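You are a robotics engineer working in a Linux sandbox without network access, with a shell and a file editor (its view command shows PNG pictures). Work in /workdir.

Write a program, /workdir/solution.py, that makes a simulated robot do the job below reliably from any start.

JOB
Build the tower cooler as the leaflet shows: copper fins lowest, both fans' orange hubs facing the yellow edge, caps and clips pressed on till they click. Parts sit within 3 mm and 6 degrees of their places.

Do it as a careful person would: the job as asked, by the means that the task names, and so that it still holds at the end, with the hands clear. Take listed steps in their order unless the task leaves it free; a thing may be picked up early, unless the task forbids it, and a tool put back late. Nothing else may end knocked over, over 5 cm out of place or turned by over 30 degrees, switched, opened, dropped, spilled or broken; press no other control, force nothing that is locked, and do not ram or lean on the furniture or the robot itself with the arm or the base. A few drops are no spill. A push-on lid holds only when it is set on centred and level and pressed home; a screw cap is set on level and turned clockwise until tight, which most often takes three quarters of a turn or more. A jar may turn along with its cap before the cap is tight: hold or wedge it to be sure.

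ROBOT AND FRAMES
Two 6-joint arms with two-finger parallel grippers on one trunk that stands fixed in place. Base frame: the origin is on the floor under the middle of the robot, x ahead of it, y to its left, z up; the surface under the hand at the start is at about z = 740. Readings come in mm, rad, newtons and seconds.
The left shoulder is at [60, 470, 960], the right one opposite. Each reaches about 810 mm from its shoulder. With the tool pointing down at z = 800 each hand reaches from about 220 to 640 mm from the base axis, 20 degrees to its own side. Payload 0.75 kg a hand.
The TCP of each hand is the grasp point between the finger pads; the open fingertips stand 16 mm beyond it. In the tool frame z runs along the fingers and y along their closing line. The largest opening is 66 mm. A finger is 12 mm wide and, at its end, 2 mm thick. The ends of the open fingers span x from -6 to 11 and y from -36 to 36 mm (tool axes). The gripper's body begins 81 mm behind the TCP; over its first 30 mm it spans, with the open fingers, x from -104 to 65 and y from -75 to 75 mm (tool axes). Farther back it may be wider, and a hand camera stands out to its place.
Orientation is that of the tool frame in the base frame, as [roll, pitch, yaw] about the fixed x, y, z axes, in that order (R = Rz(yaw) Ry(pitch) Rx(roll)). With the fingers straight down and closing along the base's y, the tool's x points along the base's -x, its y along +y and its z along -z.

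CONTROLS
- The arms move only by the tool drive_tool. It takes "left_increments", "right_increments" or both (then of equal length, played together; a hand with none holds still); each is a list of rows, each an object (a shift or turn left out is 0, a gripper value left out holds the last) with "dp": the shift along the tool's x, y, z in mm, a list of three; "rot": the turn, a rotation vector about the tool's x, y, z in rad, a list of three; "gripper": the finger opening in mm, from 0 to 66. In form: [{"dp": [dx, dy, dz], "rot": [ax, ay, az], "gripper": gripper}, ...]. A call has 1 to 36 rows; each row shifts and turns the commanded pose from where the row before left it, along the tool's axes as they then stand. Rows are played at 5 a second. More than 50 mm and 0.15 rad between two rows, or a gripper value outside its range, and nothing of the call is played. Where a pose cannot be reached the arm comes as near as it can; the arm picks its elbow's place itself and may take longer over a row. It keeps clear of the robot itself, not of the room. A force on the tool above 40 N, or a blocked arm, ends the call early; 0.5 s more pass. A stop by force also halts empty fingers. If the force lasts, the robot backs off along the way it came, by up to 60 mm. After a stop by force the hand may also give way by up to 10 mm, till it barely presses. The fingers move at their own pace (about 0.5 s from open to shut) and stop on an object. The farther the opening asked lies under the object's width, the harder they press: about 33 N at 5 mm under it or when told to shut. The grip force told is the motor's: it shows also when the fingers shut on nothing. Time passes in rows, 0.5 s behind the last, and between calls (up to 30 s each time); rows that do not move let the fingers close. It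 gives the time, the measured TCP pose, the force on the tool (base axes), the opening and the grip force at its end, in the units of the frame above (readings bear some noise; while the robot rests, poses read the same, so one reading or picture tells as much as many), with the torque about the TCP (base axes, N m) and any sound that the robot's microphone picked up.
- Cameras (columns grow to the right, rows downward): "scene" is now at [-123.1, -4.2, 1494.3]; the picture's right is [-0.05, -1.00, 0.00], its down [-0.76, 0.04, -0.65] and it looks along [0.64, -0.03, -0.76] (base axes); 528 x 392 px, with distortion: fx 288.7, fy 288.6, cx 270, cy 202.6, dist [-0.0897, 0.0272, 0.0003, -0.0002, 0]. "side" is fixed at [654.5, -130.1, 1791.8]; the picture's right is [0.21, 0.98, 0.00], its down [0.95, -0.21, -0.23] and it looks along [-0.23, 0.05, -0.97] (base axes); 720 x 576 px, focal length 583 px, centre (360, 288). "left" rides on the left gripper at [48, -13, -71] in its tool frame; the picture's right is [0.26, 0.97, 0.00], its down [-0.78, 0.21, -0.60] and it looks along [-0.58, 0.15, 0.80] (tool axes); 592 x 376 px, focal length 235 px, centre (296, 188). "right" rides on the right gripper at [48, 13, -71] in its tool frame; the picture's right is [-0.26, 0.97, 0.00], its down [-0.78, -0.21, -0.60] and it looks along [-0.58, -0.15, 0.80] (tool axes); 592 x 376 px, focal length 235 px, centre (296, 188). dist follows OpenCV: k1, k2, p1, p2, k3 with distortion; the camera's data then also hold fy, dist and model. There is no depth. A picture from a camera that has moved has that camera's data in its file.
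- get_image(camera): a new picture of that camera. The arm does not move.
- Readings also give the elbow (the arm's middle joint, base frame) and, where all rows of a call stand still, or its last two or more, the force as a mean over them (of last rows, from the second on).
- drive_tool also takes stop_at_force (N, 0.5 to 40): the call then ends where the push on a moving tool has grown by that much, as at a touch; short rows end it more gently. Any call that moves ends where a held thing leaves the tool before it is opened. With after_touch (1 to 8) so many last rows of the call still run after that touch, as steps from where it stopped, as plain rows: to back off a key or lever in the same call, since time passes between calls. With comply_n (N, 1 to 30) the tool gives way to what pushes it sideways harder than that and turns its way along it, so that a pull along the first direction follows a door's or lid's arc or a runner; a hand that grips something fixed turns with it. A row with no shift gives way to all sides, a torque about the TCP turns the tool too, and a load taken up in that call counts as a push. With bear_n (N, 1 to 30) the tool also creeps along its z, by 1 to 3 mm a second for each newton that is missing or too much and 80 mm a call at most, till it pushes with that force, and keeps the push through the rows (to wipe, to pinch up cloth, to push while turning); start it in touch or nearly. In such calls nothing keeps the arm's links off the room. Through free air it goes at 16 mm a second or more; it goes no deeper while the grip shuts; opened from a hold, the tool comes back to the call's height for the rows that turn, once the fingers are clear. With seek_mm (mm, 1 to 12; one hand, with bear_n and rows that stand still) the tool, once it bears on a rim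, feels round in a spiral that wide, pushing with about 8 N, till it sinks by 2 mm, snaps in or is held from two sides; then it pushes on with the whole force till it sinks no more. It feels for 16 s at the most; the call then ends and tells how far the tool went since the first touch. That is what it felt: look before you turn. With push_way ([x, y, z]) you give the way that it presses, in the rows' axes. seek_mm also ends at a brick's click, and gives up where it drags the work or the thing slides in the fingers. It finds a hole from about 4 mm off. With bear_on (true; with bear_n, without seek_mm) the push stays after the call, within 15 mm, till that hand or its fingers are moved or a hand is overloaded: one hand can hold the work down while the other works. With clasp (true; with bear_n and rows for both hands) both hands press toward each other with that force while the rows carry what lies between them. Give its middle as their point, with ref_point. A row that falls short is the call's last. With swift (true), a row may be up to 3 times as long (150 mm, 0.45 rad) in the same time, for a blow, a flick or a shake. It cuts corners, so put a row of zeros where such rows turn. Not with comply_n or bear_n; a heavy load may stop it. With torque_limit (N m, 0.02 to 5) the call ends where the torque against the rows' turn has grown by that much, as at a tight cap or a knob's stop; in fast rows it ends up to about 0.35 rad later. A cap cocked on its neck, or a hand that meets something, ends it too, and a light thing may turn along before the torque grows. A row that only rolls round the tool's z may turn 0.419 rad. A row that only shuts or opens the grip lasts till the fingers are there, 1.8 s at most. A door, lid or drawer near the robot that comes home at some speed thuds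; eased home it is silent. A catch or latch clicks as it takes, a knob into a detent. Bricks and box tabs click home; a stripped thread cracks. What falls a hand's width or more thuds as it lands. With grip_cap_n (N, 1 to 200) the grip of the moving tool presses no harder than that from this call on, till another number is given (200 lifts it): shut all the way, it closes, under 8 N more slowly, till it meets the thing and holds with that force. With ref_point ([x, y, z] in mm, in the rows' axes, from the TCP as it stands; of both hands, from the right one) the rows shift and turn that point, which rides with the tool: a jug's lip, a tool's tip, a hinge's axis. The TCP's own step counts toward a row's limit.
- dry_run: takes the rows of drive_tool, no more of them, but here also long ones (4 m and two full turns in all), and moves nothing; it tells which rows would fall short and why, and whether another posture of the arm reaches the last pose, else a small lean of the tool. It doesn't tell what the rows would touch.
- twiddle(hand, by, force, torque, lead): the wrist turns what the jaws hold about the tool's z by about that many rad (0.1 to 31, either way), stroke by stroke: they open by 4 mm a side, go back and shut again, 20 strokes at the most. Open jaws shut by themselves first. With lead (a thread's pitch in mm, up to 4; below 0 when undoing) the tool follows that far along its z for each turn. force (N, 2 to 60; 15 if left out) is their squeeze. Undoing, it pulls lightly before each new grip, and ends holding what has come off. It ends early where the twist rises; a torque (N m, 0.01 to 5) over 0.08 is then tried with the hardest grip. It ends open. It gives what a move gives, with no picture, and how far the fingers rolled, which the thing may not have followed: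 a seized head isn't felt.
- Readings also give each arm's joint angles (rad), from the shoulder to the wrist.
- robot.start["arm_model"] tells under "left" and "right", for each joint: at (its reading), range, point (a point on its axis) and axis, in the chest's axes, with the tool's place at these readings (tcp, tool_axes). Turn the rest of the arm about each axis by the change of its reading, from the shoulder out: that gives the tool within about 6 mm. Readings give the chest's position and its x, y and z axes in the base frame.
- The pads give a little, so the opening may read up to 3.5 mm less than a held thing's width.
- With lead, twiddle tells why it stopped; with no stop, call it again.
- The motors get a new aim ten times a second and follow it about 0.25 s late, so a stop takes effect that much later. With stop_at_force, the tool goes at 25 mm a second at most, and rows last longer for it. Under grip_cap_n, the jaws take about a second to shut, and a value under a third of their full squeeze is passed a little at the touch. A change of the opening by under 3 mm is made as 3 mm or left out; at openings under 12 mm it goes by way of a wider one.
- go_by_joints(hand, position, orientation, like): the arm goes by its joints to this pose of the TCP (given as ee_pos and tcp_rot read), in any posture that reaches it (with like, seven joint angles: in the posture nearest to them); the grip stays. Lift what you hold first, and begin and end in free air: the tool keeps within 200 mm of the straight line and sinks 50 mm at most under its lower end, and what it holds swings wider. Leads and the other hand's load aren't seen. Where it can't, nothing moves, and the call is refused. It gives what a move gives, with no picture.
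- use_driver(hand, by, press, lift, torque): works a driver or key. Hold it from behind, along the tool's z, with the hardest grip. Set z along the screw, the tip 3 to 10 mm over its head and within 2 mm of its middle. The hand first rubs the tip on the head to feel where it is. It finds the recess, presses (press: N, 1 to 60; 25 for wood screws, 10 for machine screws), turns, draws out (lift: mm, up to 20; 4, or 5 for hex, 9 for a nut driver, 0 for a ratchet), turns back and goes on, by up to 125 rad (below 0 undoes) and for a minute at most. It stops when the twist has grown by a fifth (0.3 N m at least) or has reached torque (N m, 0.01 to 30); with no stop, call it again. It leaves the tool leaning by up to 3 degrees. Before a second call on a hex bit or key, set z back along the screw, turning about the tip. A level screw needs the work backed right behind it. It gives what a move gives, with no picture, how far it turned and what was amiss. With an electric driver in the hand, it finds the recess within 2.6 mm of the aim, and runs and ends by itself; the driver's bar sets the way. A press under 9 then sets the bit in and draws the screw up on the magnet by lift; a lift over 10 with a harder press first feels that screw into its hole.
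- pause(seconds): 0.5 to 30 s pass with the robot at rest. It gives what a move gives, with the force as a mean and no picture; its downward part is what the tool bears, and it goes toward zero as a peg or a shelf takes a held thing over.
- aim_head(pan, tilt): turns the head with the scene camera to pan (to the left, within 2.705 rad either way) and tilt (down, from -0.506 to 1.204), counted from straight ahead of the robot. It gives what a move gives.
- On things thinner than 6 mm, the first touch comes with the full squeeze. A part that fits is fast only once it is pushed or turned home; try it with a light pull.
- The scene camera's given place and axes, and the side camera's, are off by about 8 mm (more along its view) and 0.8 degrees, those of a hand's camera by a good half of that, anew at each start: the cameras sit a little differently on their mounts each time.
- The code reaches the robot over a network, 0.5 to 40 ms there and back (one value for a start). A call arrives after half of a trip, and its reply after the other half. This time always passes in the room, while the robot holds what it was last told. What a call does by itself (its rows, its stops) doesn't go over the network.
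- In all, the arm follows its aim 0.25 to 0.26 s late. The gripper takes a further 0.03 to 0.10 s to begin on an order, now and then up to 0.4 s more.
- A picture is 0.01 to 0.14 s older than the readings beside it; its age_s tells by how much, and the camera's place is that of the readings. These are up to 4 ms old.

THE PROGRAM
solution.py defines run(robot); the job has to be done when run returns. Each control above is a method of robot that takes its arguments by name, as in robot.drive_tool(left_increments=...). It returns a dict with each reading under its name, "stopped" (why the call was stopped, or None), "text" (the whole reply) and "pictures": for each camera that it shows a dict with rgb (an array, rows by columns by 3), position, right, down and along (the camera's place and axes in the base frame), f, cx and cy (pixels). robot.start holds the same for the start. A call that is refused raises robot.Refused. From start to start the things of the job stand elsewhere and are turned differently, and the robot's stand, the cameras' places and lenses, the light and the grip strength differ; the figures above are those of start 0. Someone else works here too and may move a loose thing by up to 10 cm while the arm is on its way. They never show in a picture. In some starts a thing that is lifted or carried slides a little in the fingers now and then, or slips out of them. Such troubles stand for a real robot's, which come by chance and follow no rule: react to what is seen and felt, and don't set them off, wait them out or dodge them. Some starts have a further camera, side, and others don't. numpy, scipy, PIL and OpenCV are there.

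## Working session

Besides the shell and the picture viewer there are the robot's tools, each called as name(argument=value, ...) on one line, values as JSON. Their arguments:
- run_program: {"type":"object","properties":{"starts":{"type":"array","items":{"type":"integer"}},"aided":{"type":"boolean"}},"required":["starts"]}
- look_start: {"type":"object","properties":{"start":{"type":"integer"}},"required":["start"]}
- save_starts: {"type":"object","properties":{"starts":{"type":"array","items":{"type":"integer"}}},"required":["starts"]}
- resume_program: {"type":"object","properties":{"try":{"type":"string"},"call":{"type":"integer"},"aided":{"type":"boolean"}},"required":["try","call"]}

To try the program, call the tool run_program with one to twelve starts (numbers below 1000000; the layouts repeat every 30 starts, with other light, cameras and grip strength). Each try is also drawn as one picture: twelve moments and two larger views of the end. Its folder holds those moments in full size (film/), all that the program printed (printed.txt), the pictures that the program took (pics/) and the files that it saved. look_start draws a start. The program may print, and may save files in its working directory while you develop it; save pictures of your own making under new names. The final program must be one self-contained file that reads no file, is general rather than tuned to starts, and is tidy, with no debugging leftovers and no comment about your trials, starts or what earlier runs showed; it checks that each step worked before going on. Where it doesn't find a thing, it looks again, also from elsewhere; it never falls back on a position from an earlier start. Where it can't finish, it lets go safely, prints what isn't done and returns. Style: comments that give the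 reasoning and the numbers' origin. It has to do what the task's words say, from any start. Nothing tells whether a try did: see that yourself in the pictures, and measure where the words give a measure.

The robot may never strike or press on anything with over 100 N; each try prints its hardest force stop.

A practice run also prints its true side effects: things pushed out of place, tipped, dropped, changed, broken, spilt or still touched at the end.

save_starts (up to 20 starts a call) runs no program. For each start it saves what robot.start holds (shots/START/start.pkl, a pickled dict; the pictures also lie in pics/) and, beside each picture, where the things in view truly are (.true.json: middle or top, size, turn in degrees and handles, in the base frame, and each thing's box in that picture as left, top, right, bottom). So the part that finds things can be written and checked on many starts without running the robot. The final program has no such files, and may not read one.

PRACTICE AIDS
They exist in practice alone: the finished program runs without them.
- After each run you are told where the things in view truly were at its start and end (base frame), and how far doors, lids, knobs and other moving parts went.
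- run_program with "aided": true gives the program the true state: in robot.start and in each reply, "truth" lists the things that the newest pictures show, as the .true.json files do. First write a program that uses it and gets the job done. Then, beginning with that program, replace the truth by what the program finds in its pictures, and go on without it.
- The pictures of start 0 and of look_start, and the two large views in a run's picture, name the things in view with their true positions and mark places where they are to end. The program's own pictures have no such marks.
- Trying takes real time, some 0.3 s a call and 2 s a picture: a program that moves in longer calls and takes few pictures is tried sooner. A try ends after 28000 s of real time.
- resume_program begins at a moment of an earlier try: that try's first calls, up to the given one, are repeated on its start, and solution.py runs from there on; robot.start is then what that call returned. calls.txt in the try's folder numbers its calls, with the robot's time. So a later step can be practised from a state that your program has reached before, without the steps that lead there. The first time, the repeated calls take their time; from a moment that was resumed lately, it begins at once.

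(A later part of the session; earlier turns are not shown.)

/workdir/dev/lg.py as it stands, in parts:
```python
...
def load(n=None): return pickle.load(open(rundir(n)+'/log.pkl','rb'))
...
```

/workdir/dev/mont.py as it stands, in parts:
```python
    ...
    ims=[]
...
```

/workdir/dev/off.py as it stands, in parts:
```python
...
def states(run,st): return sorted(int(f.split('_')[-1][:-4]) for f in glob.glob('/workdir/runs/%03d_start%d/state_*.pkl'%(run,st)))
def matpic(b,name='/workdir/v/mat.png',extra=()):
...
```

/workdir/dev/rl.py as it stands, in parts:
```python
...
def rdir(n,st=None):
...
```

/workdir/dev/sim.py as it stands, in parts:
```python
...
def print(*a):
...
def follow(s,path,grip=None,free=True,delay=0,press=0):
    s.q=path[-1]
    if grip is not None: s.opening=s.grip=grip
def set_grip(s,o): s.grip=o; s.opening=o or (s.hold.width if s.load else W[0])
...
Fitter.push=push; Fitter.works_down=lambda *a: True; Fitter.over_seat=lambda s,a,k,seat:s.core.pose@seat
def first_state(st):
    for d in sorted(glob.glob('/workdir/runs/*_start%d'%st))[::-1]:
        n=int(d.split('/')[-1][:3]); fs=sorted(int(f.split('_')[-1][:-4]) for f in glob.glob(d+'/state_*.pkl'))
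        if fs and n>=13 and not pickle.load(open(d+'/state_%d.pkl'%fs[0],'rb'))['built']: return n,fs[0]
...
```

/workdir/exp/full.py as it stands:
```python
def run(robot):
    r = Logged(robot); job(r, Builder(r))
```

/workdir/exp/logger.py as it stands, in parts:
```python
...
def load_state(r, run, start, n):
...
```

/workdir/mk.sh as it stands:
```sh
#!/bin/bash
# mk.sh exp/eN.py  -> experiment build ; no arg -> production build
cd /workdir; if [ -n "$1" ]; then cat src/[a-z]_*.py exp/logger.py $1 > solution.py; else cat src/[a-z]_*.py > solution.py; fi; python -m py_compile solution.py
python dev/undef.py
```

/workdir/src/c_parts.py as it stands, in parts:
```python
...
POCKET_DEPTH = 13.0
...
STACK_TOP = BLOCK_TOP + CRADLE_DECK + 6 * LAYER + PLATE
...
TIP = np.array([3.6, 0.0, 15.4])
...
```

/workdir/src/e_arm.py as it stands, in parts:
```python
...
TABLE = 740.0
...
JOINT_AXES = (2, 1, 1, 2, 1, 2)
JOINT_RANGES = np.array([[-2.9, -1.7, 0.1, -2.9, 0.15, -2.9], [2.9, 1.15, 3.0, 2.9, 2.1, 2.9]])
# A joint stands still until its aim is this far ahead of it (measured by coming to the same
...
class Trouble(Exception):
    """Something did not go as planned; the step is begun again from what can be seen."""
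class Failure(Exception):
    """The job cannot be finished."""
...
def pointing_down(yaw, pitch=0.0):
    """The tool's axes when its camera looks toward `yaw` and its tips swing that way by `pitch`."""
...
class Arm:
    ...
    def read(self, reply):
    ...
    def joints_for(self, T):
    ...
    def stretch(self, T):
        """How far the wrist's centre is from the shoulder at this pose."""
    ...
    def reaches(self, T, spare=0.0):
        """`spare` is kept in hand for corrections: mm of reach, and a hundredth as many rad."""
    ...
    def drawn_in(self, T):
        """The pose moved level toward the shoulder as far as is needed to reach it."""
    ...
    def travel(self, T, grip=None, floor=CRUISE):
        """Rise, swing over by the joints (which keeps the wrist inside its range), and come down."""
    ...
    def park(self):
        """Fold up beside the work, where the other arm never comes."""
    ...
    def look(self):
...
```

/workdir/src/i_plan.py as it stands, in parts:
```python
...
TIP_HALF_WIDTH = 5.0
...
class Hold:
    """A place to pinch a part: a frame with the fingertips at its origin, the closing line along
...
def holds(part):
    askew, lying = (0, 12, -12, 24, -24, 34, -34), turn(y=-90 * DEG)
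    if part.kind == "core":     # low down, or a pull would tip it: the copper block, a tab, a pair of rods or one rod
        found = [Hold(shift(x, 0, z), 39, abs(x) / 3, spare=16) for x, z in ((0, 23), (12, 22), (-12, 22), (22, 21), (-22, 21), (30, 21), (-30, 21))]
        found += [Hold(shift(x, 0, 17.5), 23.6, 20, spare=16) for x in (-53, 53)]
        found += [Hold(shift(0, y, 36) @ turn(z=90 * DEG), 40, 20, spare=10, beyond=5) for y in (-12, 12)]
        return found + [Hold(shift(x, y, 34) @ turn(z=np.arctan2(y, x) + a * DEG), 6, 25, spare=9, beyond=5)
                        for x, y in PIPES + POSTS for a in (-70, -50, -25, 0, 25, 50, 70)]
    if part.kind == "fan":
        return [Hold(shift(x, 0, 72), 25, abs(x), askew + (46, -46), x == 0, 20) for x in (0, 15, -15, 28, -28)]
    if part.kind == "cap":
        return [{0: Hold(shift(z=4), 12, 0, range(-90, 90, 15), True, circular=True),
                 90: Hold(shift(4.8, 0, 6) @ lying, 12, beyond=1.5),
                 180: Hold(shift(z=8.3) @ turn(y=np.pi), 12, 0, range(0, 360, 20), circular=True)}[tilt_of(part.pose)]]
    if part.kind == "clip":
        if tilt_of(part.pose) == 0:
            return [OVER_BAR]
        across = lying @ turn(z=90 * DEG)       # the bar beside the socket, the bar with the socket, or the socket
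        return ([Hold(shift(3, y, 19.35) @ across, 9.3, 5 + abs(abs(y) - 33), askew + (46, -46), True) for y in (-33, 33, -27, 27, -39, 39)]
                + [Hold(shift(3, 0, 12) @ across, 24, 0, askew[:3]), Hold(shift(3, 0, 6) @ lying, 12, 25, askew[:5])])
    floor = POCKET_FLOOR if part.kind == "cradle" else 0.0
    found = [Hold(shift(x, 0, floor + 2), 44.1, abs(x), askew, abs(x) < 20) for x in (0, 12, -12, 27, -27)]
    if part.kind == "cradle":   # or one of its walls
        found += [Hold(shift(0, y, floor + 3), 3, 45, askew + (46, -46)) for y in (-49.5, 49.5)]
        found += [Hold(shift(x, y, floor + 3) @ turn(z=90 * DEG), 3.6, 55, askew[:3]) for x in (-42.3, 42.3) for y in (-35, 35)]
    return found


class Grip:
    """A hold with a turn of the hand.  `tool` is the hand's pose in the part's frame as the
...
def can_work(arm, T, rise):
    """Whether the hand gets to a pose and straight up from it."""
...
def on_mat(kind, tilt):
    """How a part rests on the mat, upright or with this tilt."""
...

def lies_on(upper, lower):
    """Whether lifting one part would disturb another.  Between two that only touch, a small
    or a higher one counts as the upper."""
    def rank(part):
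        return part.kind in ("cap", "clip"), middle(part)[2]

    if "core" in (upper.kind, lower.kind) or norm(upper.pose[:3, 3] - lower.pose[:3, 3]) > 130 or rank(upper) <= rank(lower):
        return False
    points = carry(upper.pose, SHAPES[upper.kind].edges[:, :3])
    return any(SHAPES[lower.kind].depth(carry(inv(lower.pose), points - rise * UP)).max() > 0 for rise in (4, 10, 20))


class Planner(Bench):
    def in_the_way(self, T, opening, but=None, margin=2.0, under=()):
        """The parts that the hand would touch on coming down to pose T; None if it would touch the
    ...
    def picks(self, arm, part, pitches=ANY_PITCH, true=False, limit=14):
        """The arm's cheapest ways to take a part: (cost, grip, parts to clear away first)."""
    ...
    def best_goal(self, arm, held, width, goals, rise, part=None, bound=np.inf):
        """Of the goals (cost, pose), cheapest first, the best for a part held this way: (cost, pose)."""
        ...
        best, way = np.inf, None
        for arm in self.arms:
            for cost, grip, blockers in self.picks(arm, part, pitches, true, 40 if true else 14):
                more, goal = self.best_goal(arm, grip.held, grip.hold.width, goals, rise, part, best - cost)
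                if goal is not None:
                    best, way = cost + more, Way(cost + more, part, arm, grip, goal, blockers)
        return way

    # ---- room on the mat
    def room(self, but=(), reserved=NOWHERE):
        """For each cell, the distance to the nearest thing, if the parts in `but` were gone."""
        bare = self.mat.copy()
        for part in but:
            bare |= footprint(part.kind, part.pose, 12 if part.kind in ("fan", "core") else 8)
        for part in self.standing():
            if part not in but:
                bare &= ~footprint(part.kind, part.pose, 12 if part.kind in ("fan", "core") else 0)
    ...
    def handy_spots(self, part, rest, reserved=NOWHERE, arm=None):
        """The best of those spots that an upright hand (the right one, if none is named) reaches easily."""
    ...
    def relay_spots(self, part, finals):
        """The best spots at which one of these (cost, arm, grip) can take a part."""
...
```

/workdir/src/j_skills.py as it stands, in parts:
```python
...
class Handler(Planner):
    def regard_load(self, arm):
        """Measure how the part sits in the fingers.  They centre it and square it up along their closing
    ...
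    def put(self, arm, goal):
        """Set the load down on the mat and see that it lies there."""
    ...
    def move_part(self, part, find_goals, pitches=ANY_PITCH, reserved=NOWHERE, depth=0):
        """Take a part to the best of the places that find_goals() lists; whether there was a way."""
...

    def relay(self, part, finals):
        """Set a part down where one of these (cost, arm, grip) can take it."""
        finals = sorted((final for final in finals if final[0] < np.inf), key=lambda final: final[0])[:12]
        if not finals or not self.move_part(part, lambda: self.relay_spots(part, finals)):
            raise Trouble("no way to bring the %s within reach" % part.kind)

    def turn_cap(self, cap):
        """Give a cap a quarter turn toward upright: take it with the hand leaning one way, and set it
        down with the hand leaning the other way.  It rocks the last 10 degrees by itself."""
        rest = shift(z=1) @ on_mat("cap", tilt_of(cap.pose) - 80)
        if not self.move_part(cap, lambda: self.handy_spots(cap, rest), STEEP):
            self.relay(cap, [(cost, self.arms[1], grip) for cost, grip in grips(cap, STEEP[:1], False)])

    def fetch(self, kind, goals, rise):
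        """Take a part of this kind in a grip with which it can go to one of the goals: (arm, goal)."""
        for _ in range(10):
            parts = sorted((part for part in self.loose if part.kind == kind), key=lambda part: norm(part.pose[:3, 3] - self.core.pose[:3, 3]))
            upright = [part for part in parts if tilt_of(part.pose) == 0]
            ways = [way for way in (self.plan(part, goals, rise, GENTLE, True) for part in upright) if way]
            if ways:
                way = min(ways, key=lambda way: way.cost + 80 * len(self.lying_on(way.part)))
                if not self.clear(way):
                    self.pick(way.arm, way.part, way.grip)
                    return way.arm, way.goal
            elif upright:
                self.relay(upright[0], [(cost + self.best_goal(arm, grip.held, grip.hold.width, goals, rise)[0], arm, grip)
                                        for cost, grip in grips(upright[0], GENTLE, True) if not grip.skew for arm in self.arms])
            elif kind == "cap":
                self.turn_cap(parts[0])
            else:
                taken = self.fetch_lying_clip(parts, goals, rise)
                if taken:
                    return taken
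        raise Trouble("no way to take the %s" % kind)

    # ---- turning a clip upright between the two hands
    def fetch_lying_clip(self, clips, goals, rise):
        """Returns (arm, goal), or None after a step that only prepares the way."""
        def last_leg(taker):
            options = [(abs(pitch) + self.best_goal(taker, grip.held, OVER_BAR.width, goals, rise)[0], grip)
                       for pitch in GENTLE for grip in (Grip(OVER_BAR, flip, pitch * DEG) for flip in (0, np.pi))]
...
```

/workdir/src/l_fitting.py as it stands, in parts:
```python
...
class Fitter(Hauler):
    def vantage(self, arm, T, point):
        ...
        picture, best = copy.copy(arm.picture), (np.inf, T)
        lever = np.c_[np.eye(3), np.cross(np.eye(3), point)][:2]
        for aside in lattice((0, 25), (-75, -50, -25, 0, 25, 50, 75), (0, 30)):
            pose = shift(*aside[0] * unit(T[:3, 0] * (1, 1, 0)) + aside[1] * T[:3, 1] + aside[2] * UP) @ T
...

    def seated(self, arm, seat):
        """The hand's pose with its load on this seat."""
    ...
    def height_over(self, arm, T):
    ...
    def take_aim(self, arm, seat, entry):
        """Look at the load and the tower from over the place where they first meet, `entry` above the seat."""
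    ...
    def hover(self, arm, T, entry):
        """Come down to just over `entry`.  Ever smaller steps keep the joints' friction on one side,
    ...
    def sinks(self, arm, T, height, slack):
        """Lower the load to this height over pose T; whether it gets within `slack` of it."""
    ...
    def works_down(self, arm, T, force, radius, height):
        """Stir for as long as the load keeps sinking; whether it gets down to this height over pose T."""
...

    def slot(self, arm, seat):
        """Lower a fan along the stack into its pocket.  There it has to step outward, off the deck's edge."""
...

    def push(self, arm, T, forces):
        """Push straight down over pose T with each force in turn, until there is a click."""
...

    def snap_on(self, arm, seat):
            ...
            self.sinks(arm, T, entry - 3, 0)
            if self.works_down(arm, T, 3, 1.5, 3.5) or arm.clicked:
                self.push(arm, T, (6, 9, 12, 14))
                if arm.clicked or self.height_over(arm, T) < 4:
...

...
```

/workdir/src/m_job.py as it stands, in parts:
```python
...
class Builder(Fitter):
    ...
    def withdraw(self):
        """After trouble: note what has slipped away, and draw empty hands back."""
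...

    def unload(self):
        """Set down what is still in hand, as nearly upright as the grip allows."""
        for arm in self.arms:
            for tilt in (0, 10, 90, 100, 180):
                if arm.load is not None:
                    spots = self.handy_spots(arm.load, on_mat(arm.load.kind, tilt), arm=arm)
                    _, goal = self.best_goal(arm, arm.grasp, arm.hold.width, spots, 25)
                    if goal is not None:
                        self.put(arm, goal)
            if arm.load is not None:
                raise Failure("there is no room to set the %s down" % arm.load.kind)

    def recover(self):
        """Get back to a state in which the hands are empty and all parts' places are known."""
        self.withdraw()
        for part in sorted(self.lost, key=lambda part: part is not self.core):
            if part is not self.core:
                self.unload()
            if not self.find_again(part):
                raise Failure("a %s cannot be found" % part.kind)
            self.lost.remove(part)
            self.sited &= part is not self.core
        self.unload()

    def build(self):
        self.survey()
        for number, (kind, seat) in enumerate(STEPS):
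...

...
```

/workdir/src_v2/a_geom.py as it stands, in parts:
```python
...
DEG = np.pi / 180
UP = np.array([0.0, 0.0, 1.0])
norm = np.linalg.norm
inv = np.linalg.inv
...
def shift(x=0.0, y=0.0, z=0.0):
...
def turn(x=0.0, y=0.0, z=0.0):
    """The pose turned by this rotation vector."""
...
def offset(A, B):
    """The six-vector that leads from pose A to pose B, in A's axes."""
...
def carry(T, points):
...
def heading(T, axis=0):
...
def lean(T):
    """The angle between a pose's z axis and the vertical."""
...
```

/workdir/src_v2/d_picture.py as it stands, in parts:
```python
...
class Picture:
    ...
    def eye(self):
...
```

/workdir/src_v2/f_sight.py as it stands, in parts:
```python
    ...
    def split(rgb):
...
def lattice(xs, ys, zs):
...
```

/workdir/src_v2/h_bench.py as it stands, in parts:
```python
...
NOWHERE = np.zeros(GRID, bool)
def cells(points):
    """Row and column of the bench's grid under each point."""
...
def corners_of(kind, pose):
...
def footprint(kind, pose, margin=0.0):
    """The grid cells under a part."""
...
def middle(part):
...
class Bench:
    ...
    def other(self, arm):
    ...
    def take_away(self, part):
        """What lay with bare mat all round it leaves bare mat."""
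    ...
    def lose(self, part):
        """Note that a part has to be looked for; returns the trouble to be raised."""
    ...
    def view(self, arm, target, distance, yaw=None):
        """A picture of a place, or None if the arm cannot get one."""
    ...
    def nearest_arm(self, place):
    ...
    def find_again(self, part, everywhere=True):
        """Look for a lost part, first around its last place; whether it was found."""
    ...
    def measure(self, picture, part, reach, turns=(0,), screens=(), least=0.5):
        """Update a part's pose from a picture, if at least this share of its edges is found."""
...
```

```bash
cd /workdir && cat > dev/rel.py <<'EOF'
"""rel.py run st kind from to : true pose of nearest part of kind relative to the core, per call"""
import sys; sys.path.insert(0,'/workdir/dev')
from rl import *
n,st,name,a,b=int(sys.argv[1]),int(sys.argv[2]),sys.argv[3],int(sys.argv[4]),int(sys.argv[5])
L=pickle.load(open(rdir(n,st)+'/log.pkl','rb')); core=None
for e in L:
    T=e['out'].get('truth') or []
    core=next((t for t in T if t['name']=='cooler core'),core)
    if not a<=e['n']<=b or e['name']=='get_image' or core is None: continue
    c,s=np.cos(np.radians(core['yaw'])),np.sin(np.radians(core['yaw'])); out=[]
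    h='left' if 'left_increments' in e['kw'] else 'right'
    for t in T:
        d=np.array(t['centre'])-core['centre']
        if name in t['name'] and np.hypot(*d[:2])<60: out.append('(%.1f %.1f z%.1f yaw %.1f tilt %.1f foot %.1f)'%(c*d[0]+s*d[1],-s*d[0]+c*d[1],t['centre'][2]-740,(t['yaw']-core['yaw']+90)%180-90,t['tilt'],t['foot_top_z'][0]-740))
    print(e['n'],h[0],'F',e['out'][h+'_force'],*out)
EOF
python dev/rel.py 25 3 "cooler fan" 516 527 | cut -c1-170;python dev/rel.py 25 3 "cooler fan" 606 617 | cut -c1-170; python dev/rel.py 25 7 "clip" 641 659 | cut -c1-170; python - <<'EOF'
import pickle
d=pickle.load(open('shots/0/start.pkl','rb')); print(d['arm_model']['right']['range'])
EOF
```

```text
516 r F [3.2, 3.2, 0.2] (-0.5 -36.9 z151.0 yaw 0.0 tilt 0.0 foot 110.0)
517 r F [1.6, 3.1, -0.3] (-0.5 -36.9 z145.0 yaw 0.0 tilt 0.0 foot 105.0)
518 r F [0.6, -0.1, 0.6] (-1.1 -36.0 z133.0 yaw 0.0 tilt 0.0 foot 93.0)
519 r F [1.3, 0.0, -0.2] (-1.6 -35.2 z113.0 yaw -1.0 tilt 0.0 foot 73.0)
520 r F [0.8, -0.2, 0.2] (-1.3 -33.8 z103.0 yaw 0.0 tilt 0.0 foot 63.0)
521 r F [-0.4, -1.1, 4.6] (-0.4 -33.3 z101.0 yaw 0.0 tilt 0.0 foot 61.0)
522 r F [-2.1, -2.3, 7.0] (0.1 -34.1 z101.0 yaw 0.0 tilt 0.0 foot 61.0)
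523 r F [0.0, -1.4, 15.3] (2.3 -33.9 z100.0 yaw 0.0 tilt 0.0 foot 60.0)
524 r F [2.3, 2.8, 3.9] (-1.3 -33.8 z101.0 yaw -1.0 tilt 0.0 foot 61.0)
525 r F [2.0, 3.4, 5.8] (-1.3 -33.8 z101.0 yaw -1.0 tilt 0.0 foot 60.0)
526 r F [1.0, 0.6, -2.6] (-2.1 -34.3 z157.0 yaw -1.0 tilt 1.0 foot 116.0)
527 r F [-0.1, 0.4, -0.5] (-26.2 15.5 z161.0 yaw -1.0 tilt 1.0 foot 121.0)
606 r F [0.5, 0.7, 0.4] (-1.9 -36.6 z135.0 yaw 0.0 tilt 0.0 foot 95.0)
607 r F [0.2, -0.4, 0.6] (-1.6 -35.2 z117.0 yaw -1.0 tilt 0.0 foot 77.0)
608 r F [1.8, 0.6, 0.5] (-1.3 -33.8 z104.0 yaw -1.0 tilt 0.0 foot 64.0)
609 r F [0.8, 0.5, 4.5] (-1.3 -33.8 z101.0 yaw 0.0 tilt 0.0 foot 61.0)
610 r F [-0.3, 1.4, 10.1] (-1.3 -33.8 z100.0 yaw 0.0 tilt 0.0 foot 60.0)
611 r F [-0.1, -1.4, 13.3] (0.1 -34.1 z100.0 yaw 0.0 tilt 0.0 foot 60.0)
612 r F [2.0, 3.5, 4.5] (-1.3 -33.8 z101.0 yaw 0.0 tilt 0.0 foot 60.0)
613 r F [2.2, 1.4, -0.6] (-4.3 -34.6 z97.0 yaw -1.0 tilt 1.0 foot 57.0)
614 r F [1.8, 1.8, -0.5] (-6.6 -34.8 z90.0 yaw -1.0 tilt 2.0 foot 49.0)
615 r F [3.5, 4.3, 4.6] (-3.0 -34.9 z89.0 yaw -1.0 tilt 1.0 foot 48.0)
616 r F [0.8, 2.3, 4.5] (-3.0 -34.9 z88.0 yaw -1.0 tilt 2.0 foot 47.0)
617 r F [0.2, 0.8, -2.1] (-4.3 -34.6 z158.0 yaw -1.0 tilt 2.0 foot 116.0)
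641 l F [-2.0, 3.3, 0.8]
642 l F [-0.2, -0.6, 4.9]
643 l F [-1.2, 2.5, 2.3]
644 l F [-0.9, 1.9, 2.4]
645 l F [-0.8, 2.5, 3.9]
646 l F [-0.1, -0.3, 0.3]
647 l F [-2.5, 4.9, -0.4]
649 l F [2.3, -4.8, 0.3]
650 l F [2.6, -5.0, 0.3]
651 l F [-1.2, 1.7, -0.1]
652 l F [-1.4, 0.7, 0.5]
653 l F [0.9, -0.3, 1.0]
654 l F [0.5, -0.7, 0.3]
655 l F [1.8, -1.9, 0.6]
656 l F [1.5, -2.0, 4.3]
657 l F [-1.2, 2.8, 4.3]
658 l F [-1.3, 2.0, 4.0]
659 l F [0.8, 0.3, -0.1]
[[-3.05433, 3.05433], [-1.81514, 1.22173], [0.0, 0.0], [0.03491, 3.10669], [-3.05433, 3.05433], [-1.8326, 2.19911], [-3.05433, 3.05433]]
```

```bash
cd /workdir && cat > dev/fits.py <<'EOF'
import sys,glob,re
for d in sorted(glob.glob('/workdir/runs/%03d_start*'%int(sys.argv[1]))):
    out=[]; kind=''
    for l in open(d+'/debug.txt'):
        w=l.split()
        if len(w)<2: continue
        if w[1]=='STEP': kind=w[3]; out.append('\n   ' if kind=='fan' and 'fan' not in ' '.join(out) else ''); out.append('|'+kind[:3])
        elif w[1]=='sinks' and (kind in('cap','clip') or float(w[4])>float(w[3][:-1])+4.5): out.append('s'+w[4])
        elif w[1]=='hop': out.append('h'+w[2])
        elif w[1]=='stir': out.append('>'+w[4])
        elif w[1]=='push' and 'True' in l: out.append('!'+w[2])
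        elif w[1]=='push' and w[2] in('14','30'): out.append('p'+w[2])
        elif w[1]=='tug': out.append('TUG'+w[2][:4])
        elif w[1]=='over_seat' and (kind=='fan' or float(w[3])<0.7): out.append('v'+w[3])
        elif w[1]=='Once': out.append('X')
    s=' '.join(out); s=re.sub(r'\|(cra|cop|alu|cov) (?=\|)','',s)
    print(d.split('start')[1],s[:700])
EOF
python dev/fits.py 25
```

```text
0  |cra s1.7  |cop  |cop  |alu  |alu  |alu  |alu  |cov X  |cap s6.4 >2.8 !12  |cap s6.0 >2.9 !12  |cap s7.0 >3.1 !12  |cap s4.4 >2.1 !6 
    |fan >6.6 >0.8 v0.77  |fan >11.4 >5.8 >0.2 v0.87  |cli s6.7 >6.8 >6.8 s6.9 >7.0 >6.9 s7.5 >7.4 >7.4 s7.2 >1.1 !12  |cli s5.6 >1.5 !12
1  |cra X  |cop  |cop  |alu  |alu  |alu X  |alu  |cov  |cap s5.0 >0.9 !6  |cap s6.5 >1.2 !6  |cap s4.5 >1.2 !9  |cap s6.6 >2.4 !9 
    |fan >7.9 >0.6 v0.71  |fan X >31.6 >24.3 >17.3 >11.7 >7.9 >2.7 v0.88  |cli s9.1 >4.7 >2.9 !14  |cli s5.9 >2.2 !14
2  |cra X X X X
3  |cra X  |cop s66.5  |cop  |alu  |alu  |alu s32.8  |alu  |cov  |cap s6.4 >1.9 !6  |cap s5.9 >2.5 !6  |cap s7.4 >3.5 !9  |cap s8.0 >3.6 >1.7 !6 
    |fan >22.6 >22.5 >23.0 >22.7 >22.9 >23.1 >9.9 >9.5 >8.7 X >22.8 >19.8 >12.7 >11.1 >10.6 >0.7 v0.76  |fan >5.9 >-0.1 v0.81  |cli s7.5 >3.3 p14 p14 !18  |cli s7.2 >1.2 !12
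4  |cra  |cop  |cop s58.0  |alu  |alu  |alu  |alu  |cov  |cap s6.8 >3.4 !9  |cap s7.9 >5.1 >1.9 !9  |cap s7.7 >3.5 >1.1 !6  |cap s8.9 >4.1 >2.5 !6 
    |fan >8.5 >2.1 v0.72  |fan >7.6 >0.4 v0.86  |cli s6.8 >6.6 >6.9 s3.6 >0.2 !12  |cli s6.8 >1.9 !14
6  |cra X  |cop  |cop  |alu  |alu  |alu X s3.8 s3.5 s34.1  |alu  |cov  |cap s5.3 >2.1 !6  |cap s4.1 >2.4 !6  |cap X X X X X X X X X X X X
7  |cra s1.7  |cop  |cop  |alu  |alu  |alu  |alu  |cov  |cap s4.9 >2.8 !6  |cap s6.5 >2.8 !9  |cap s8.4 >4.9 >1.9 !6  |cap s5.7 >2.7 !9 
    |fan >24.5 >19.6 >16.7 >15.3 >10.5 >8.2 >5.0 >3.3 >0.9 v0.81  |fan s60.8 >7.6 >1.9 v0.84  |cli s7.2 >7.2 >6.0 >5.5 s6.6 >6.4 >6.3 s7.1 >6.7 >6.7 s6.8 >6.7 >6.7 s6.3 >6.4 >6.5 s6.8 >6.8 >6.8 X s7.1 >5.3 >-0.0 !9  |cli X X X X X X X X X X X X
8  |cra X  |cop  |cop  |alu s1.7  |alu  |alu  |alu  |cov  |cap s5.5 >1.3 !6  |cap s6.6 >3.6 >1.0 !9  |cap s4.5 >0.8 !6  |cap s4.4 >0.6 !9 
    |fan >6.2 >6.3 >0.2 v0.73  |fan >32.8 >26.4 >20.9 >14.0 >8.9 >7.8 >7.3 >7.0 >9.0 >8.6 >8.5 >9.0 >8.3 >7.8 >8.9 >7.9 >7.6 >7.6 X >8.7 >4.7 >2.0 v0.9  |cli s8.5 >5.2 >1.8 !12  |cli s6.7 >5.9 >5.1 s6.8 >5.4 >5.0 >4.9 s5.9 >5.4 >5.4 s5.5 >4.4 >4.3 >4.3 s6.0 >4.7 >4.4 >4.3 s6.0 >4.8 >4.7 >4.7 X s9.0 >8.6 >8.6 s9.7 >9.5 >9.6 s8.7 >6.7 >3.3 !12
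```

```bash
cd /workdir && python - <<'EOF'
def sub(f,a,b,cnt=1):
    s=open('src/'+f).read(); assert a in s,(f,a[:50]); open('src/'+f,'w').write(s.replace(a,b,cnt))
def between(f,a,b,new):
    s=open('src/'+f).read(); i=s.index(a); j=s.index(b,i); open('src/'+f,'w').write(s[:i]+new+s[j:])
sub('e_arm.py','[2.9, 1.15, 3.0','[2.9, 1.19, 3.0')
sub('l_fitting.py','lattice((0, 25), (-75, -50, -25, 0, 25, 50, 75), (0, 30))','lattice((0, 25, 60, 100), (-75, -50, -25, 0, 25, 50, 75), (0, 30))')
between('l_fitting.py','    def slot(self','    def push(self','''    def creep(self, arm, T, height):
        """Lower the load toward this height over pose T, in steps so small that a contact does not
        push the hand aside; how far above it the load stays."""
        before, now = np.inf, self.height_over(arm, T)
        while now > height + 1 and before - now > 0.8:
            arm.move(shift(z=max(now - 4, height - 1)) @ T, pace=5, free=False)
            before, now = now, self.height_over(arm, T)
        print("   hop %.1f" % now, (inv(self.core.pose) @ arm.pose @ arm.grasp)[:2, 3], arm.reply[arm.side + "_force"])
        return now - height

    def slot(self, arm, seat):
        """Lower a fan into its pocket.  It keeps clear of the packs, whose edges would catch it, steps
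        inward to miss the pocket's rim, and then outward to miss the deck's edge."""
        def place(outward):
            return self.seated(arm, shift(along, (outward + aside) * np.sign(seat[1, 3])) @ seat)

        entry, rim = STACK_TOP - seat[2, 3], POCKET_DEPTH
        for tries in ([(0, 0), (0, 1.2), (1.5, 0), (-1.5, 0)], [(0, 0), (0, -1.2), (3, 0), (-3, 0)]):
            along = aside = 0
            self.take_aim(arm, seat, entry)
            self.hover(arm, place(3.5), entry)
            for along, aside in tries if self.sinks(arm, place(3.5), entry - 10, 5) else ():
                self.hover(arm, place(2.5), rim)
                arm.move(shift(z=rim - 0.5) @ place(0.5), pace=5, free=False)
                if self.creep(arm, place(0.3), rim - 4) < 1.8:
                    arm.move(shift(z=rim - 4) @ place(1.8), free=False)
                    if self.creep(arm, place(1.8), 0) < 3 or self.works_down(arm, place(1.8), 4, 1.5, 3):
                        # A fan that rests on a corner swings in the fingers and only seems to sink.
                        self.regard_load(arm)
                        if lean(arm.pose @ arm.grasp) < 4 * DEG:
                            return
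            arm.move(shift(z=entry + 18) @ place(3.5), pace=12)
        raise Trouble("the fan does not go into its pocket")

''')
sub('l_fitting.py','''            if self.works_down(arm, T, 3, 1.5, 3.5) or arm.clicked:
''','''            # A cap that is pushed while it sits on the rod's point cocks; a clip is kept square by its legs.
            if self.works_down(arm, T, 3, 1.5, 3.5) or arm.clicked or arm.load.kind == "clip":
''')
sub('i_plan.py','''Hold(shift(3, 0, 6) @ lying, 12, 25, askew[:5])])''','''Hold(shift(3, 0, 6) @ lying, 12, 25, askew[:5]),
                   Hold(shift(2, 0, 2) @ lying, 12, 35, askew[:5])])''')
between('j_skills.py','    def relay(self','    def turn_cap','''    def relay(self, part, finals):
        """Set a part down where one of these (cost, arm, grip) can take it."""
        finals = sorted((final for final in finals if final[0] < np.inf), key=lambda final: final[0])
        finals = [final for arm in self.arms for final in [f for f in finals if f[1] is arm][:10]]
        if not finals or not (self.move_part(part, lambda: self.relay_spots(part, finals)) or self.nudge(part)):
            raise Trouble("no way to bring the %s within reach" % part.kind)

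    def nudge(self, part):
        """Push a part at the edge of reach with the shut fingertips, so that it comes nearer or turns
        to where it can be gripped; whether there was a way."""
        arm, centre, best = self.nearest_arm(middle(part)), middle(part) * (1, 1, 0), (-4, None)
        steep = [Grip(hold, flip, 45 * DEG).tool for hold in holds(part) for flip in (0, np.pi)]
        frame = shift(*centre) @ turn(z=heading(part.pose, 1))
        half = np.abs(carry(inv(frame), corners_of(part.kind, part.pose))).max(0)[:2]
        outward, room = np.arctan2(*(centre - arm.shoulder)[1::-1]), self.room([part])
        for axis, side, along in lattice((0, 1), (-1, 1), (-0.75, 0, 0.75)):
            order = slice(None, None, 1 - 2 * int(axis))
            point, way = carry(frame, np.r_[np.array([side, along])[order] * half, TABLE + 2]), -side * frame[:3, int(axis)]
            pose = pushed(part.pose, centre, point, 35 * way, half @ half / 3.5)
            gain = min(arm.stretch(pose @ tool) for tool in steep) - min(arm.stretch(part.pose @ tool) for tool in steep)
            if gain < best[0] and room[cells(corners_of(part.kind, pose))].min() > 3:
                for pitch, back in lattice((0, 15, 29, 35, 40, 45, 50), (11, 17))[:, :2]:
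                    T = pointing_down(outward, pitch * DEG) @ shift(*-TIP)
                    start, end = (shift(*point + way * distance + TIP_HALF_WIDTH * np.sin(pitch * DEG) * UP) @ T for distance in (-back, 35))
                    if can_work(arm, start, 25) and can_work(arm, end, 25) and self.in_the_way(start, 0) == self.in_the_way(end, 0, part) == []:
                        best = gain, start, end, pose
                        break
        if best[1] is None or middle(part)[2] > TABLE + 45 or corners_of(part.kind, part.pose)[:, 2].min() > TABLE + 4:
            return False
        _, start, end, pose = best
        print("   nudge", part.kind, best[0], offset(part.pose, pose) * (1, 1, 1, 57, 57, 57))
        self.other(arm).park()
        arm.travel(shift(z=25) @ start, grip=0)
        for height in (12, 5, 1):
            arm.move(shift(z=height) @ start, pace=10)
        arm.move(shift(z=1) @ end, pace=6, free=False)
        arm.move(arm.drawn_in(shift(z=25) @ start), pace=10)
        self.take_away(part)
        part.pose = pose
        self.loose.append(part)
        if not self.measure(self.view(arm, middle(part), 230) or self.look(arm), part, 25, range(-30, 31, 6)):
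            raise self.lose(part)
        return True

''')
sub('i_plan.py','''def lies_on(upper''','''def pushed(pose, centre, point, stroke, spread):
    """Where a part ends if a point of it is pushed along.  The friction under it is taken to act
    on a ring round its centre, whose radius squared is `spread`."""
    move = np.eye(4)
    for _ in range(8):
        pivot = carry(move, centre)
        lever = np.cross(UP, carry(move, point) - pivot)
        spin = lever @ stroke / 8 / (spread + lever @ lever)
        move = shift(*pivot + stroke / 8 - spin * lever) @ turn(z=spin) @ shift(*-pivot) @ move
    return move @ pose


def lies_on(upper''')
between('m_job.py','    def unload(self','    def build(self','''    def unload(self):
        """Set down what is still in hand, as nearly upright as the grip allows, and if possible not
        where a lost part may have got to."""
        unsure = sum((footprint(part.kind, part.pose, 100) for part in self.lost), NOWHERE)
        for arm in self.arms:
            for reserved in (unsure, NOWHERE):
                for tilt in (0, 10, 90, 100, 180):
                    if arm.load is not None:
                        spots = self.handy_spots(arm.load, on_mat(arm.load.kind, tilt), reserved, arm)
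                        _, goal = self.best_goal(arm, arm.grasp, arm.hold.width, spots, 25)
                        if goal is not None:
                            self.put(arm, goal)
            if arm.load is not None:
                raise Failure("there is no room to set the %s down" % arm.load.kind)

    def recover(self):
        """Get back to a state in which the hands are empty and all parts' places are known."""
        self.withdraw()
        self.unload()
        for part in sorted(self.lost, key=lambda part: part is not self.core):
            if not self.find_again(part):
                raise Failure("a %s cannot be found" % part.kind)
            self.lost.remove(part)
            self.sited &= part is not self.core

''')
EOF
grep -n "def lattice" -A4 src/*.py | cut -c1-160; cat src/g_world.py | cut -c1-220 | sed -n 1,75p
```

```text
src/f_sight.py:29:def lattice(xs, ys, zs):
src/f_sight.py-30-    return np.stack(np.meshgrid(xs, ys, zs), -1).reshape(-1, 3).astype(float)
src/f_sight.py-31-
src/f_sight.py-32-
src/f_sight.py-33-def ring(x, y, z):
# ======================================================================================
# The bench: where the parts lie.  The same sightings teach the arms' errors, because a part
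# that lies still has to appear in one place, level, from every posture of both arms.
# ======================================================================================
COUNTS = {"core": 1, "cradle": 1, "cover": 1, "copper": 2, "aluminium": 4, "fan": 2, "clip": 2, "cap": 4}
ERROR_SPREAD = np.array([0.012, 0.012, 0.012, 0.035, 0.03, 0.07, 6, 3, 4, 1, 1, 1, 0.005, 0.005, 0.005])
READING_SPREAD = np.array([0.4, 0.4, 0.4, 0.004, 0.004, 0.004])     # what these errors leave unexplained
HALF_TURN = turn(z=np.pi)


class Sighting:
    def __init__(self, picture, kind, fit):
        self.arm, self.q, self.kind, self.share = picture.arm, picture.q, kind, fit.share
        self.seen = inv(picture.camera) @ fit.pose
        self.hub = hub_vote(picture, fit.pose) if kind == "fan" else 0.0
        # Blur makes a part look a little larger or smaller, so its distance is less sure than the fit says.
        along = np.r_[carry(inv(fit.pose), picture.eye), 0, 0, 0] * 0.012
        self.variance = inv(fit.info + np.diag([1e-4] * 3 + [1.0] * 3)) + np.outer(along, along)

    @property
    def pose(self):
        return self.arm.pose_at(self.q) @ self.arm.mount @ self.seen

    def turn_like(self, pose):
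        """All but the core look the same after half a turn, and a cap after any."""
        if self.kind == "cap":
            self.seen = self.seen @ turn(z=heading(pose) - heading(self.pose))
        elif self.kind != "core" and self.pose[:3, 0] @ pose[:3, 0] < 0:
            flip = np.array([-1, -1, 1, -1, -1, 1])
            self.seen, self.hub, self.variance = self.seen @ HALF_TURN, -self.hub, self.variance * np.outer(flip, flip)

    def linearise(self, pose):
        """The miss against this pose, and its change with each of the arm's errors."""
        frames = [shift(*self.arm.errors[6:9]) @ T for T in self.arm.chain(self.q + self.arm.errors[:6])]
        here = frames[-1] @ step(self.arm.errors[9:]) @ self.arm.mount @ self.seen
        axes = np.array([T[:3, k] for T, k in zip(frames, JOINT_AXES)] + list(frames[-1][:3, :3].T))
        pivots = np.array([T[:3, 3] for T in frames[:6] + frames[-1:] * 3])
        turns = np.c_[np.cross(axes, here[:3, 3] - pivots), axes]
        shifts = np.c_[np.vstack([np.eye(3), axes[6:]]), np.zeros((6, 3))]
        twists = np.vstack([turns[:6], shifts, turns[6:]])
        return offset(pose, here), (twists.reshape(-1, 3) @ pose[:3, :3]).reshape(-1, 6).T


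class Stay:
    """A part's time in one place, with the sightings of it there."""

    def __init__(self, kind, pose, sightings=()):
        self.kind, self.pose, self.sightings = kind, pose, list(sightings)
        self.height = TABLE + 3 if kind == "cap" else RESTS[kind][0][2, 3]
        self.flat = kind not in ("cap", "clip")     # whether it is known to lie level at that height
        self.failed = []                            # the hand's poses, in its frame, that did not take it

    @property
    def evidence(self):
        return sum(s.share - 0.55 for s in self.sightings)

    @property
    def hub(self):
        return sum(s.hub for s in self.sightings)

    @property
    def doubtful(self):
        """It takes two or three sightings to be sure of a part, and a sight of a fan's face."""
        return self.evidence < 0.6 or (self.kind == "fan" and abs(self.hub) < 0.3)

    def settle(self):
        """Round the pose off to the way that the part must be lying."""
        if self.hub < 0:
            self.pose = self.pose @ HALF_TURN
        above = self.pose[2, 3] - TABLE
        if self.kind == "cap" and above < 12.5:       # on the mat, or on something 8 mm thick
            self.pose = level(self.pose, TABLE + 8 * (above > 3.8))
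        elif self.kind not in ("cap", "clip") and not self.flat and lean(self.pose) < 3 * DEG:
            self.height = min((TABLE, self.height), key=lambda z: abs(z - self.pose[2, 3]))
            self.flat = abs(self.height - self.pose[2, 3]) < 4
```

```bash
cd /workdir && sed -i 's/for pitch, back in lattice((0, 15, 29, 35, 40, 45, 50), (11, 17))\[:, :2\]:/for pitch, back, _ in lattice((0, 15, 29, 35, 40, 45, 50), (11, 17), 0):/' src/j_skills.py && python - <<'EOF'
s=open('/workdir/dev/sim.py').read()
s=s.replace("def first_state","nd=Handler.nudge\ndef nudge(s,p):\n    r=nd(s,p); LOG.append('NUDGE%s%s'%(p.kind[:3],r)); return r\nHandler.nudge=nudge\nFitter.creep=lambda *a: 0\ndef first_state")
s=s.replace("s.q=path[-1]\n","s.q=path[-1]; s.reply={s.side+'_force':0}\n")
open('/workdir/dev/sim.py','w').write(s)
EOF
./mk.sh exp/full.py; time python dev/sim.py 2 6 7 2>&1 | cut -c1-360 | head -30
```

```text
^^^^^^^^^^^^^^^
  File "/workdir/src/j_skills.py", line 60, in reach_for
    print("   pick", part.kind, arm.side, "pitch %.0f skew %.0f" % (grip.pitch / DEG, grip.skew / DEG), "miss", miss[:3], "width", arm.opening, grip.hold.width, arm.reply[arm.side + "_grasp_force"])
                                                                                                                                                                 ~~~~~~~~~^^^^^^^^^^^^^^^^^^^^^^^^^^^
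KeyError: 'right_grasp_force'

real	0m1.677s
user	0m1.753s
sys	0m0.068s
```

```bash
cd /workdir && sed -i "s/s.reply={s.side+'_force':0}/s.reply={s.side+'_force':0,s.side+'_grasp_force':0}/" dev/sim.py; time python dev/sim.py 2 6 7 2>&1 | cut -c1-360 | head -30
```

```text
    Once more, as no way to bring the cover within reach.
2 7s [350. -17.] Rcra+8_ Rfan_ Rcli_ Rcor+40w6:180 Lcor+15w39:70 Rcra Lcop Lcop Lalu Lalu Lalu Lalu NUDGEcovTrue NUDGEcovFalse FAIL trouble
6 22s [331.   4.] Rcap_ Rcap+8_ Rcor+15w39:30 Lcor+40w39:90 Rcor+15w39:70 Rcra Lcop Lcop Lalu Lalu Lalu Lalu+15 Lcov+29_ Lcov Rcap Rcap Rfan_ Rcap+35_ Rcap Rcap+29_ Rcap Rfan Rfan+29s34_ Rfan Rcli> Rcli>
7 8s [331.   5.] Rcra_ Rcli_ Rcap_ Lcor+55w6:49 Rcor+29w39:80 Lcor+40w39:149 Rcra Lcop Lcop+8 Lalu Lalu Lalu Lalu+22 Rcov+22 Rcap Rcap Rcap Rcap Rfan+15s-12 Rfan+35_ Rfan+8 Rcli> Rcli+35_ Rcli>
real	0m36.220s
user	0m36.262s
sys	0m0.159s
```

```bash
cd /workdir && python dev/sim.py 2 -v 2>&1 | grep -i "nudge" | cut -c1-200; cat > /tmp/t1.py <<'EOF'
import sys; sys.path.insert(0,'/workdir/dev')
from off import *
b=load_state(None,25,2,states(25,2)[0]); arm=b.arms[1]
part=next(p for p in b.loose if p.kind=='cover'); print(part.pose[:3,3],heading(part.pose)/DEG,[(p.kind,p.pose[:2,3].round()) for p in b.loose if norm(p.pose[:3,3]-part.pose[:3,3])<160])
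centre=middle(part)*(1,1,0)
steep = [Grip(hold, flip, 45 * DEG).tool for hold in holds(part) for flip in (0, np.pi)]
frame = shift(*centre) @ turn(z=heading(part.pose, 1))
half = np.abs(carry(inv(frame), corners_of(part.kind, part.pose))).max(0)[:2]
outward, room = np.arctan2(*(centre - arm.shoulder)[1::-1]), b.room([part])
for axis, side, along in lattice((0, 1), (-1, 1), (-0.75, 0, 0.75)):
    order = slice(None, None, 1 - 2 * int(axis))
    point, way = carry(frame, np.r_[np.array([side, along])[order] * half, TABLE + 2]), -side * frame[:3, int(axis)]
    pose = pushed(part.pose, centre, point, 35 * way, half @ half / 3.5)
    gain = min(arm.stretch(pose @ tool) for tool in steep) - min(arm.stretch(part.pose @ tool) for tool in steep)
    r=[]
    for pitch, back,_ in lattice((29, 35, 40, 45, 50), (11, 17),0):
        T = pointing_down(outward, pitch * DEG) @ shift(*-TIP)
        start, end = (shift(*point + way * distance + TIP_HALF_WIDTH * np.sin(pitch * DEG) * UP) @ T for distance in (-back, 35))
        w=b.in_the_way(start,0); w2=b.in_the_way(end,0,part)
        r.append('r' if not(can_work(arm,start,25) and can_work(arm,end,25)) else 'N' if None in (w,w2) else ''.join(p.kind[:3] for p in w+w2) or 'OK')
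    print(axis,side,along,round(gain),offset(part.pose,pose)[[0,1,5]]*(1,1,57),round(room[cells(corners_of(part.kind, pose))].min()),*r)
matpic(b)
EOF
python /tmp/t1.py | cut -c1-200
```

```text
       nudge cover -39.376753922846206 [ 28.59 -11.15   0.02   0.01  -0.02 -16.97]
2 7s [350. -17.] Rcra+8_ Rfan_ Rcli_ Rcor+40w6:180 Lcor+15w39:70 Rcra Lcop Lcop Lalu Lalu Lalu Lalu NUDGEcovTrue NUDGEcovFalse FAIL trouble
[670.38 -98.69 739.45] 106.72242546234492 [('cover', array([670., -99.])), ('clip', array([ 692., -235.])), ('cap', array([613., -85.]))]
0.0 -1.0 -0.75 -33 [-7.99 14.44 34.23] 8 r r r r r r r r r r
0.0 -1.0 0.0 -35 [ 0. 35.  0.] 4 r r r r r r r r r r
0.0 -1.0 0.75 -112 [  7.99  14.44 -34.23] 33 r r r r r r r r r r
1.0 -1.0 -0.75 -62 [-28.59  11.15 -16.97] 22 r r r r r r r r r r
1.0 -1.0 0.0 0 [-35.  -0.   0.] 12 r r r r r r r r r r
1.0 -1.0 0.75 27 [-28.59 -11.15  16.97] 26 r r r OK r r r r OK r
0.0 1.0 -0.75 -84 [ -7.99 -14.44 -34.23] 46 r r r r r r r r r r
0.0 1.0 0.0 35 [ -0. -35.   0.] 28 r r r r r r r r r r
0.0 1.0 0.75 0 [  7.99 -14.44  34.23] 20 r r r r r r r r r r
1.0 1.0 -0.75 30 [28.59 11.15 16.97] 24 r r r r r r r r r r
1.0 1.0 0.0 1 [35.  0.  0.] 14 r r r OK r r r r OK r
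1.0 1.0 0.75 -39 [ 28.59 -11.15 -16.97] 16 r OK OK r r r OK OK r r
```

```bash
cd /workdir && python - <<'EOF'
exec(open('/workdir/dev/ed.py').read()) if __import__('os').path.exists('/workdir/dev/ed.py') else None
open('/workdir/dev/ed.py','w').write('''def sub(f,a,b,cnt=1):
    s=open('/workdir/src/'+f).read(); assert a in s,(f,a[:50]); open('/workdir/src/'+f,'w').write(s.replace(a,b,cnt))
def between(f,a,b,new):
    s=open('/workdir/src/'+f).read(); i=s.index(a); j=s.index(b,i) if b else len(s); open('/workdir/src/'+f,'w').write(s[:i]+new+s[j:])
''')
exec(open('/workdir/dev/ed.py').read())
between('j_skills.py','    def nudge(self','    def turn_cap','''    def nudge(self, part):
        """Push a part at the edge of reach with the shut fingertips, so that it comes nearer or turns
        to where it can be gripped; whether there was a way."""
        arm = self.nearest_arm(middle(part))
        way = self.best_push(arm, part)
        if way is None:
            return False
        start, end, pose = way
        print("   nudge", part.kind, offset(part.pose, pose) * (1, 1, 1, 57, 57, 57))
        self.other(arm).park()
        arm.travel(shift(z=25) @ start, grip=0)
        for height in (12, 5, 1):
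            arm.move(shift(z=height) @ start, pace=10)
        arm.move(shift(z=1) @ end, pace=6, free=False)
        arm.move(shift(z=4) @ start, shift(z=25) @ start, pace=10)
        self.take_away(part)
        part.pose = pose
        self.loose.append(part)
        if not self.measure(self.view(arm, middle(part), 230) or self.look(arm), part, 25, range(-30, 31, 6)):
            raise self.lose(part)
        return True

''')
sub('i_plan.py','''    # ---- room on the mat
''','''    def best_push(self, arm, part):
        """The push on a side of a part that does most to bring a grip within reach: (the hand's poses
        before and after it, the part's pose after it), or None."""
        def stretch(pose):
            return min(arm.stretch(pose @ tool) for tool in tools)

        tools = [Grip(hold, flip, 45 * DEG).tool for hold in holds(part) for flip in (0, np.pi)]
        frame = shift(*middle(part)[:2], TABLE + 2) @ turn(z=heading(part.pose, 1))
        half = np.abs(carry(inv(frame), corners_of(part.kind, part.pose))).max(0)[:2]
        room, best = self.room([part]), (stretch(part.pose) - 4, None)
        for side, along, stroke in lattice(range(4), (-0.75, 0, 0.75), (35, 22, 12)):
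            normal = turn(z=side * np.pi / 2)[:3, 0]
            point, way = carry(frame, (normal + along * np.cross(UP, normal)) * np.r_[half, 0]), -frame[:3, :3] @ normal
            pose = pushed(part.pose, frame[:3, 3], point, stroke * way, half @ half / 3.5)
            if stretch(pose) < best[0] and room[cells(corners_of(part.kind, pose))].min() > 3:
                for pitch, back, _ in lattice(np.array((0, 15, 29, 35, 40, 45)) * DEG, (11, 17), 0):
                    T = shift(z=TIP_HALF_WIDTH * np.sin(pitch)) @ pointing_down(np.arctan2(*(point - arm.shoulder)[1::-1]), pitch) @ shift(*-TIP)
                    start, end = shift(*point - back * way) @ T, shift(*point + stroke * way) @ T
                    if can_work(arm, start, 25) and arm.reaches(end, 3) and self.in_the_way(start, 0) == self.in_the_way(end, 0, part) == []:
                        best = stretch(pose), (start, end, pose)
                        break
        return best[1] if corners_of(part.kind, part.pose)[:, 2].min() < TABLE + 4 else None

    # ---- room on the mat
''')
EOF
./mk.sh exp/full.py; python dev/sim.py 2 -v 2>&1 | grep -i "nudge" | cut -c1-300
```

```text
       nudge cover [ 28.59 -11.15   0.02   0.01  -0.02 -16.97]
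       nudge cover [10.43 -3.44  0.01  0.   -0.01 -4.97]
2 9s [350. -17.] Rcra+8_ Rfan_ Rcli_ Rcor+40w6:180 Lcor+15w39:70 Rcra Lcop Lcop Lalu Lalu Lalu Lalu NUDGEcovTrue NUDGEcovTrue NUDGEcovFalse FAIL trouble
```

```bash
cd /workdir && cat > /tmp/t1.py <<'EOF'
import sys; sys.path.insert(0,'/workdir/dev')
from off import *
b=load_state(None,25,2,states(25,2)[0]); arm=b.arms[1]
part=next(p for p in b.loose if p.kind=='cover'); P=part.pose
b.loose=[p for p in b.loose if p.kind!='cap']
tools = [Grip(hold, flip, 45 * DEG).tool for hold in holds(part) for flip in (0, np.pi)]
def stretch(pose): return min(arm.stretch(pose @ tool) for tool in tools)
frame = shift(*middle(part)[:2], TABLE + 2) @ turn(z=heading(part.pose, 1))
half = np.abs(carry(inv(frame), corners_of(part.kind, part.pose))).max(0)[:2]
print(stretch(P), arm.errors)
for side, along, stroke in lattice(range(4), (-0.8, 0, 0.8), (35, 22, 12)):
    normal = turn(z=side * np.pi / 2)[:3, 0]
    point, way = carry(frame, (normal + along * np.cross(UP, normal)) * np.r_[half, 0]), -frame[:3, :3] @ normal
    pose = pushed(P, frame[:3, 3], point, stroke * way, half @ half / 3.5)
    if stretch(pose)>stretch(P)-20: continue
    r=[]
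    for pitch in np.array((35, 40, 43, 46, 49,52)) * DEG:
        T = shift(z=TIP_HALF_WIDTH * np.sin(pitch)) @ pointing_down(np.arctan2(*(point - arm.shoulder)[1::-1]), pitch) @ shift(*-TIP)
        start, end = shift(*point - 11 * way) @ T, shift(*point + stroke * way) @ T
        F=max((start,end),key=arm.stretch)
        r.append('%d/%.2f/%.2f'%(arm.stretch(F),*arm.joints_for(F)[[1,4]]))
    part.pose=pose; pk=b.picks(arm,part); part.pose=P
    print(side,along,stroke,round(stretch(pose)),len(pk),*r)
EOF
python /tmp/t1.py | cut -c1-200
```

```text
693.2208526567508 [ 0.01  0.01 -0.   -0.03  0.   -0.02  0.5   2.03  1.11 -1.03  0.12  0.24 -0.    0.01 -0.  ]
0.0 -0.8 35.0 608 4 614/1.43/0.89 600/1.30/0.63 592/1.24/0.49 585/1.21/0.38 578/1.19/0.27 572/1.17/0.17
0.0 -0.8 22.0 640 0 602/1.30/0.75 588/1.20/0.52 580/1.17/0.41 572/1.15/0.30 566/1.13/0.21 560/1.12/0.11
0.0 -0.8 12.0 665 0 592/1.21/0.66 578/1.15/0.47 570/1.12/0.36 563/1.10/0.26 556/1.09/0.16 550/1.09/0.07
1.0 -0.8 35.0 652 0 575/1.11/0.56 561/1.07/0.38 553/1.05/0.28 546/1.04/0.19 539/1.03/0.10 533/1.03/0.05
1.0 -0.8 22.0 669 0 572/1.10/0.54 558/1.06/0.37 550/1.04/0.27 543/1.03/0.17 536/1.02/0.09 530/1.02/0.03
2.0 -0.8 35.0 582 18 618/1.43/0.89 604/1.35/0.68 596/1.28/0.53 589/1.24/0.40 582/1.21/0.29 576/1.19/0.19
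2.0 -0.8 22.0 622 4 618/1.43/0.89 604/1.35/0.68 596/1.28/0.53 589/1.24/0.40 582/1.21/0.29 576/1.19/0.19
2.0 -0.8 12.0 654 0 618/1.43/0.89 604/1.35/0.68 596/1.28/0.53 589/1.24/0.40 582/1.21/0.29 576/1.19/0.19
3.0 -0.8 35.0 628 5 624/1.43/0.89 610/1.45/0.78 602/1.34/0.59 595/1.28/0.45 588/1.25/0.33 582/1.22/0.23
3.0 -0.8 22.0 655 0 624/1.43/0.89 610/1.45/0.78 602/1.34/0.59 595/1.28/0.45 588/1.25/0.33 582/1.22/0.23
2.0 0.0 35.0 658 0 625/1.43/0.89 611/1.45/0.78 603/1.35/0.60 596/1.29/0.46 589/1.25/0.34 583/1.23/0.23
2.0 0.0 22.0 671 0 625/1.43/0.89 611/1.45/0.78 603/1.35/0.60 596/1.29/0.46 589/1.25/0.34 583/1.23/0.23
2.0 0.8 35.0 662 0 634/1.43/0.89 619/1.45/0.79 611/1.46/0.72 604/1.38/0.55 597/1.31/0.41 591/1.28/0.29
```

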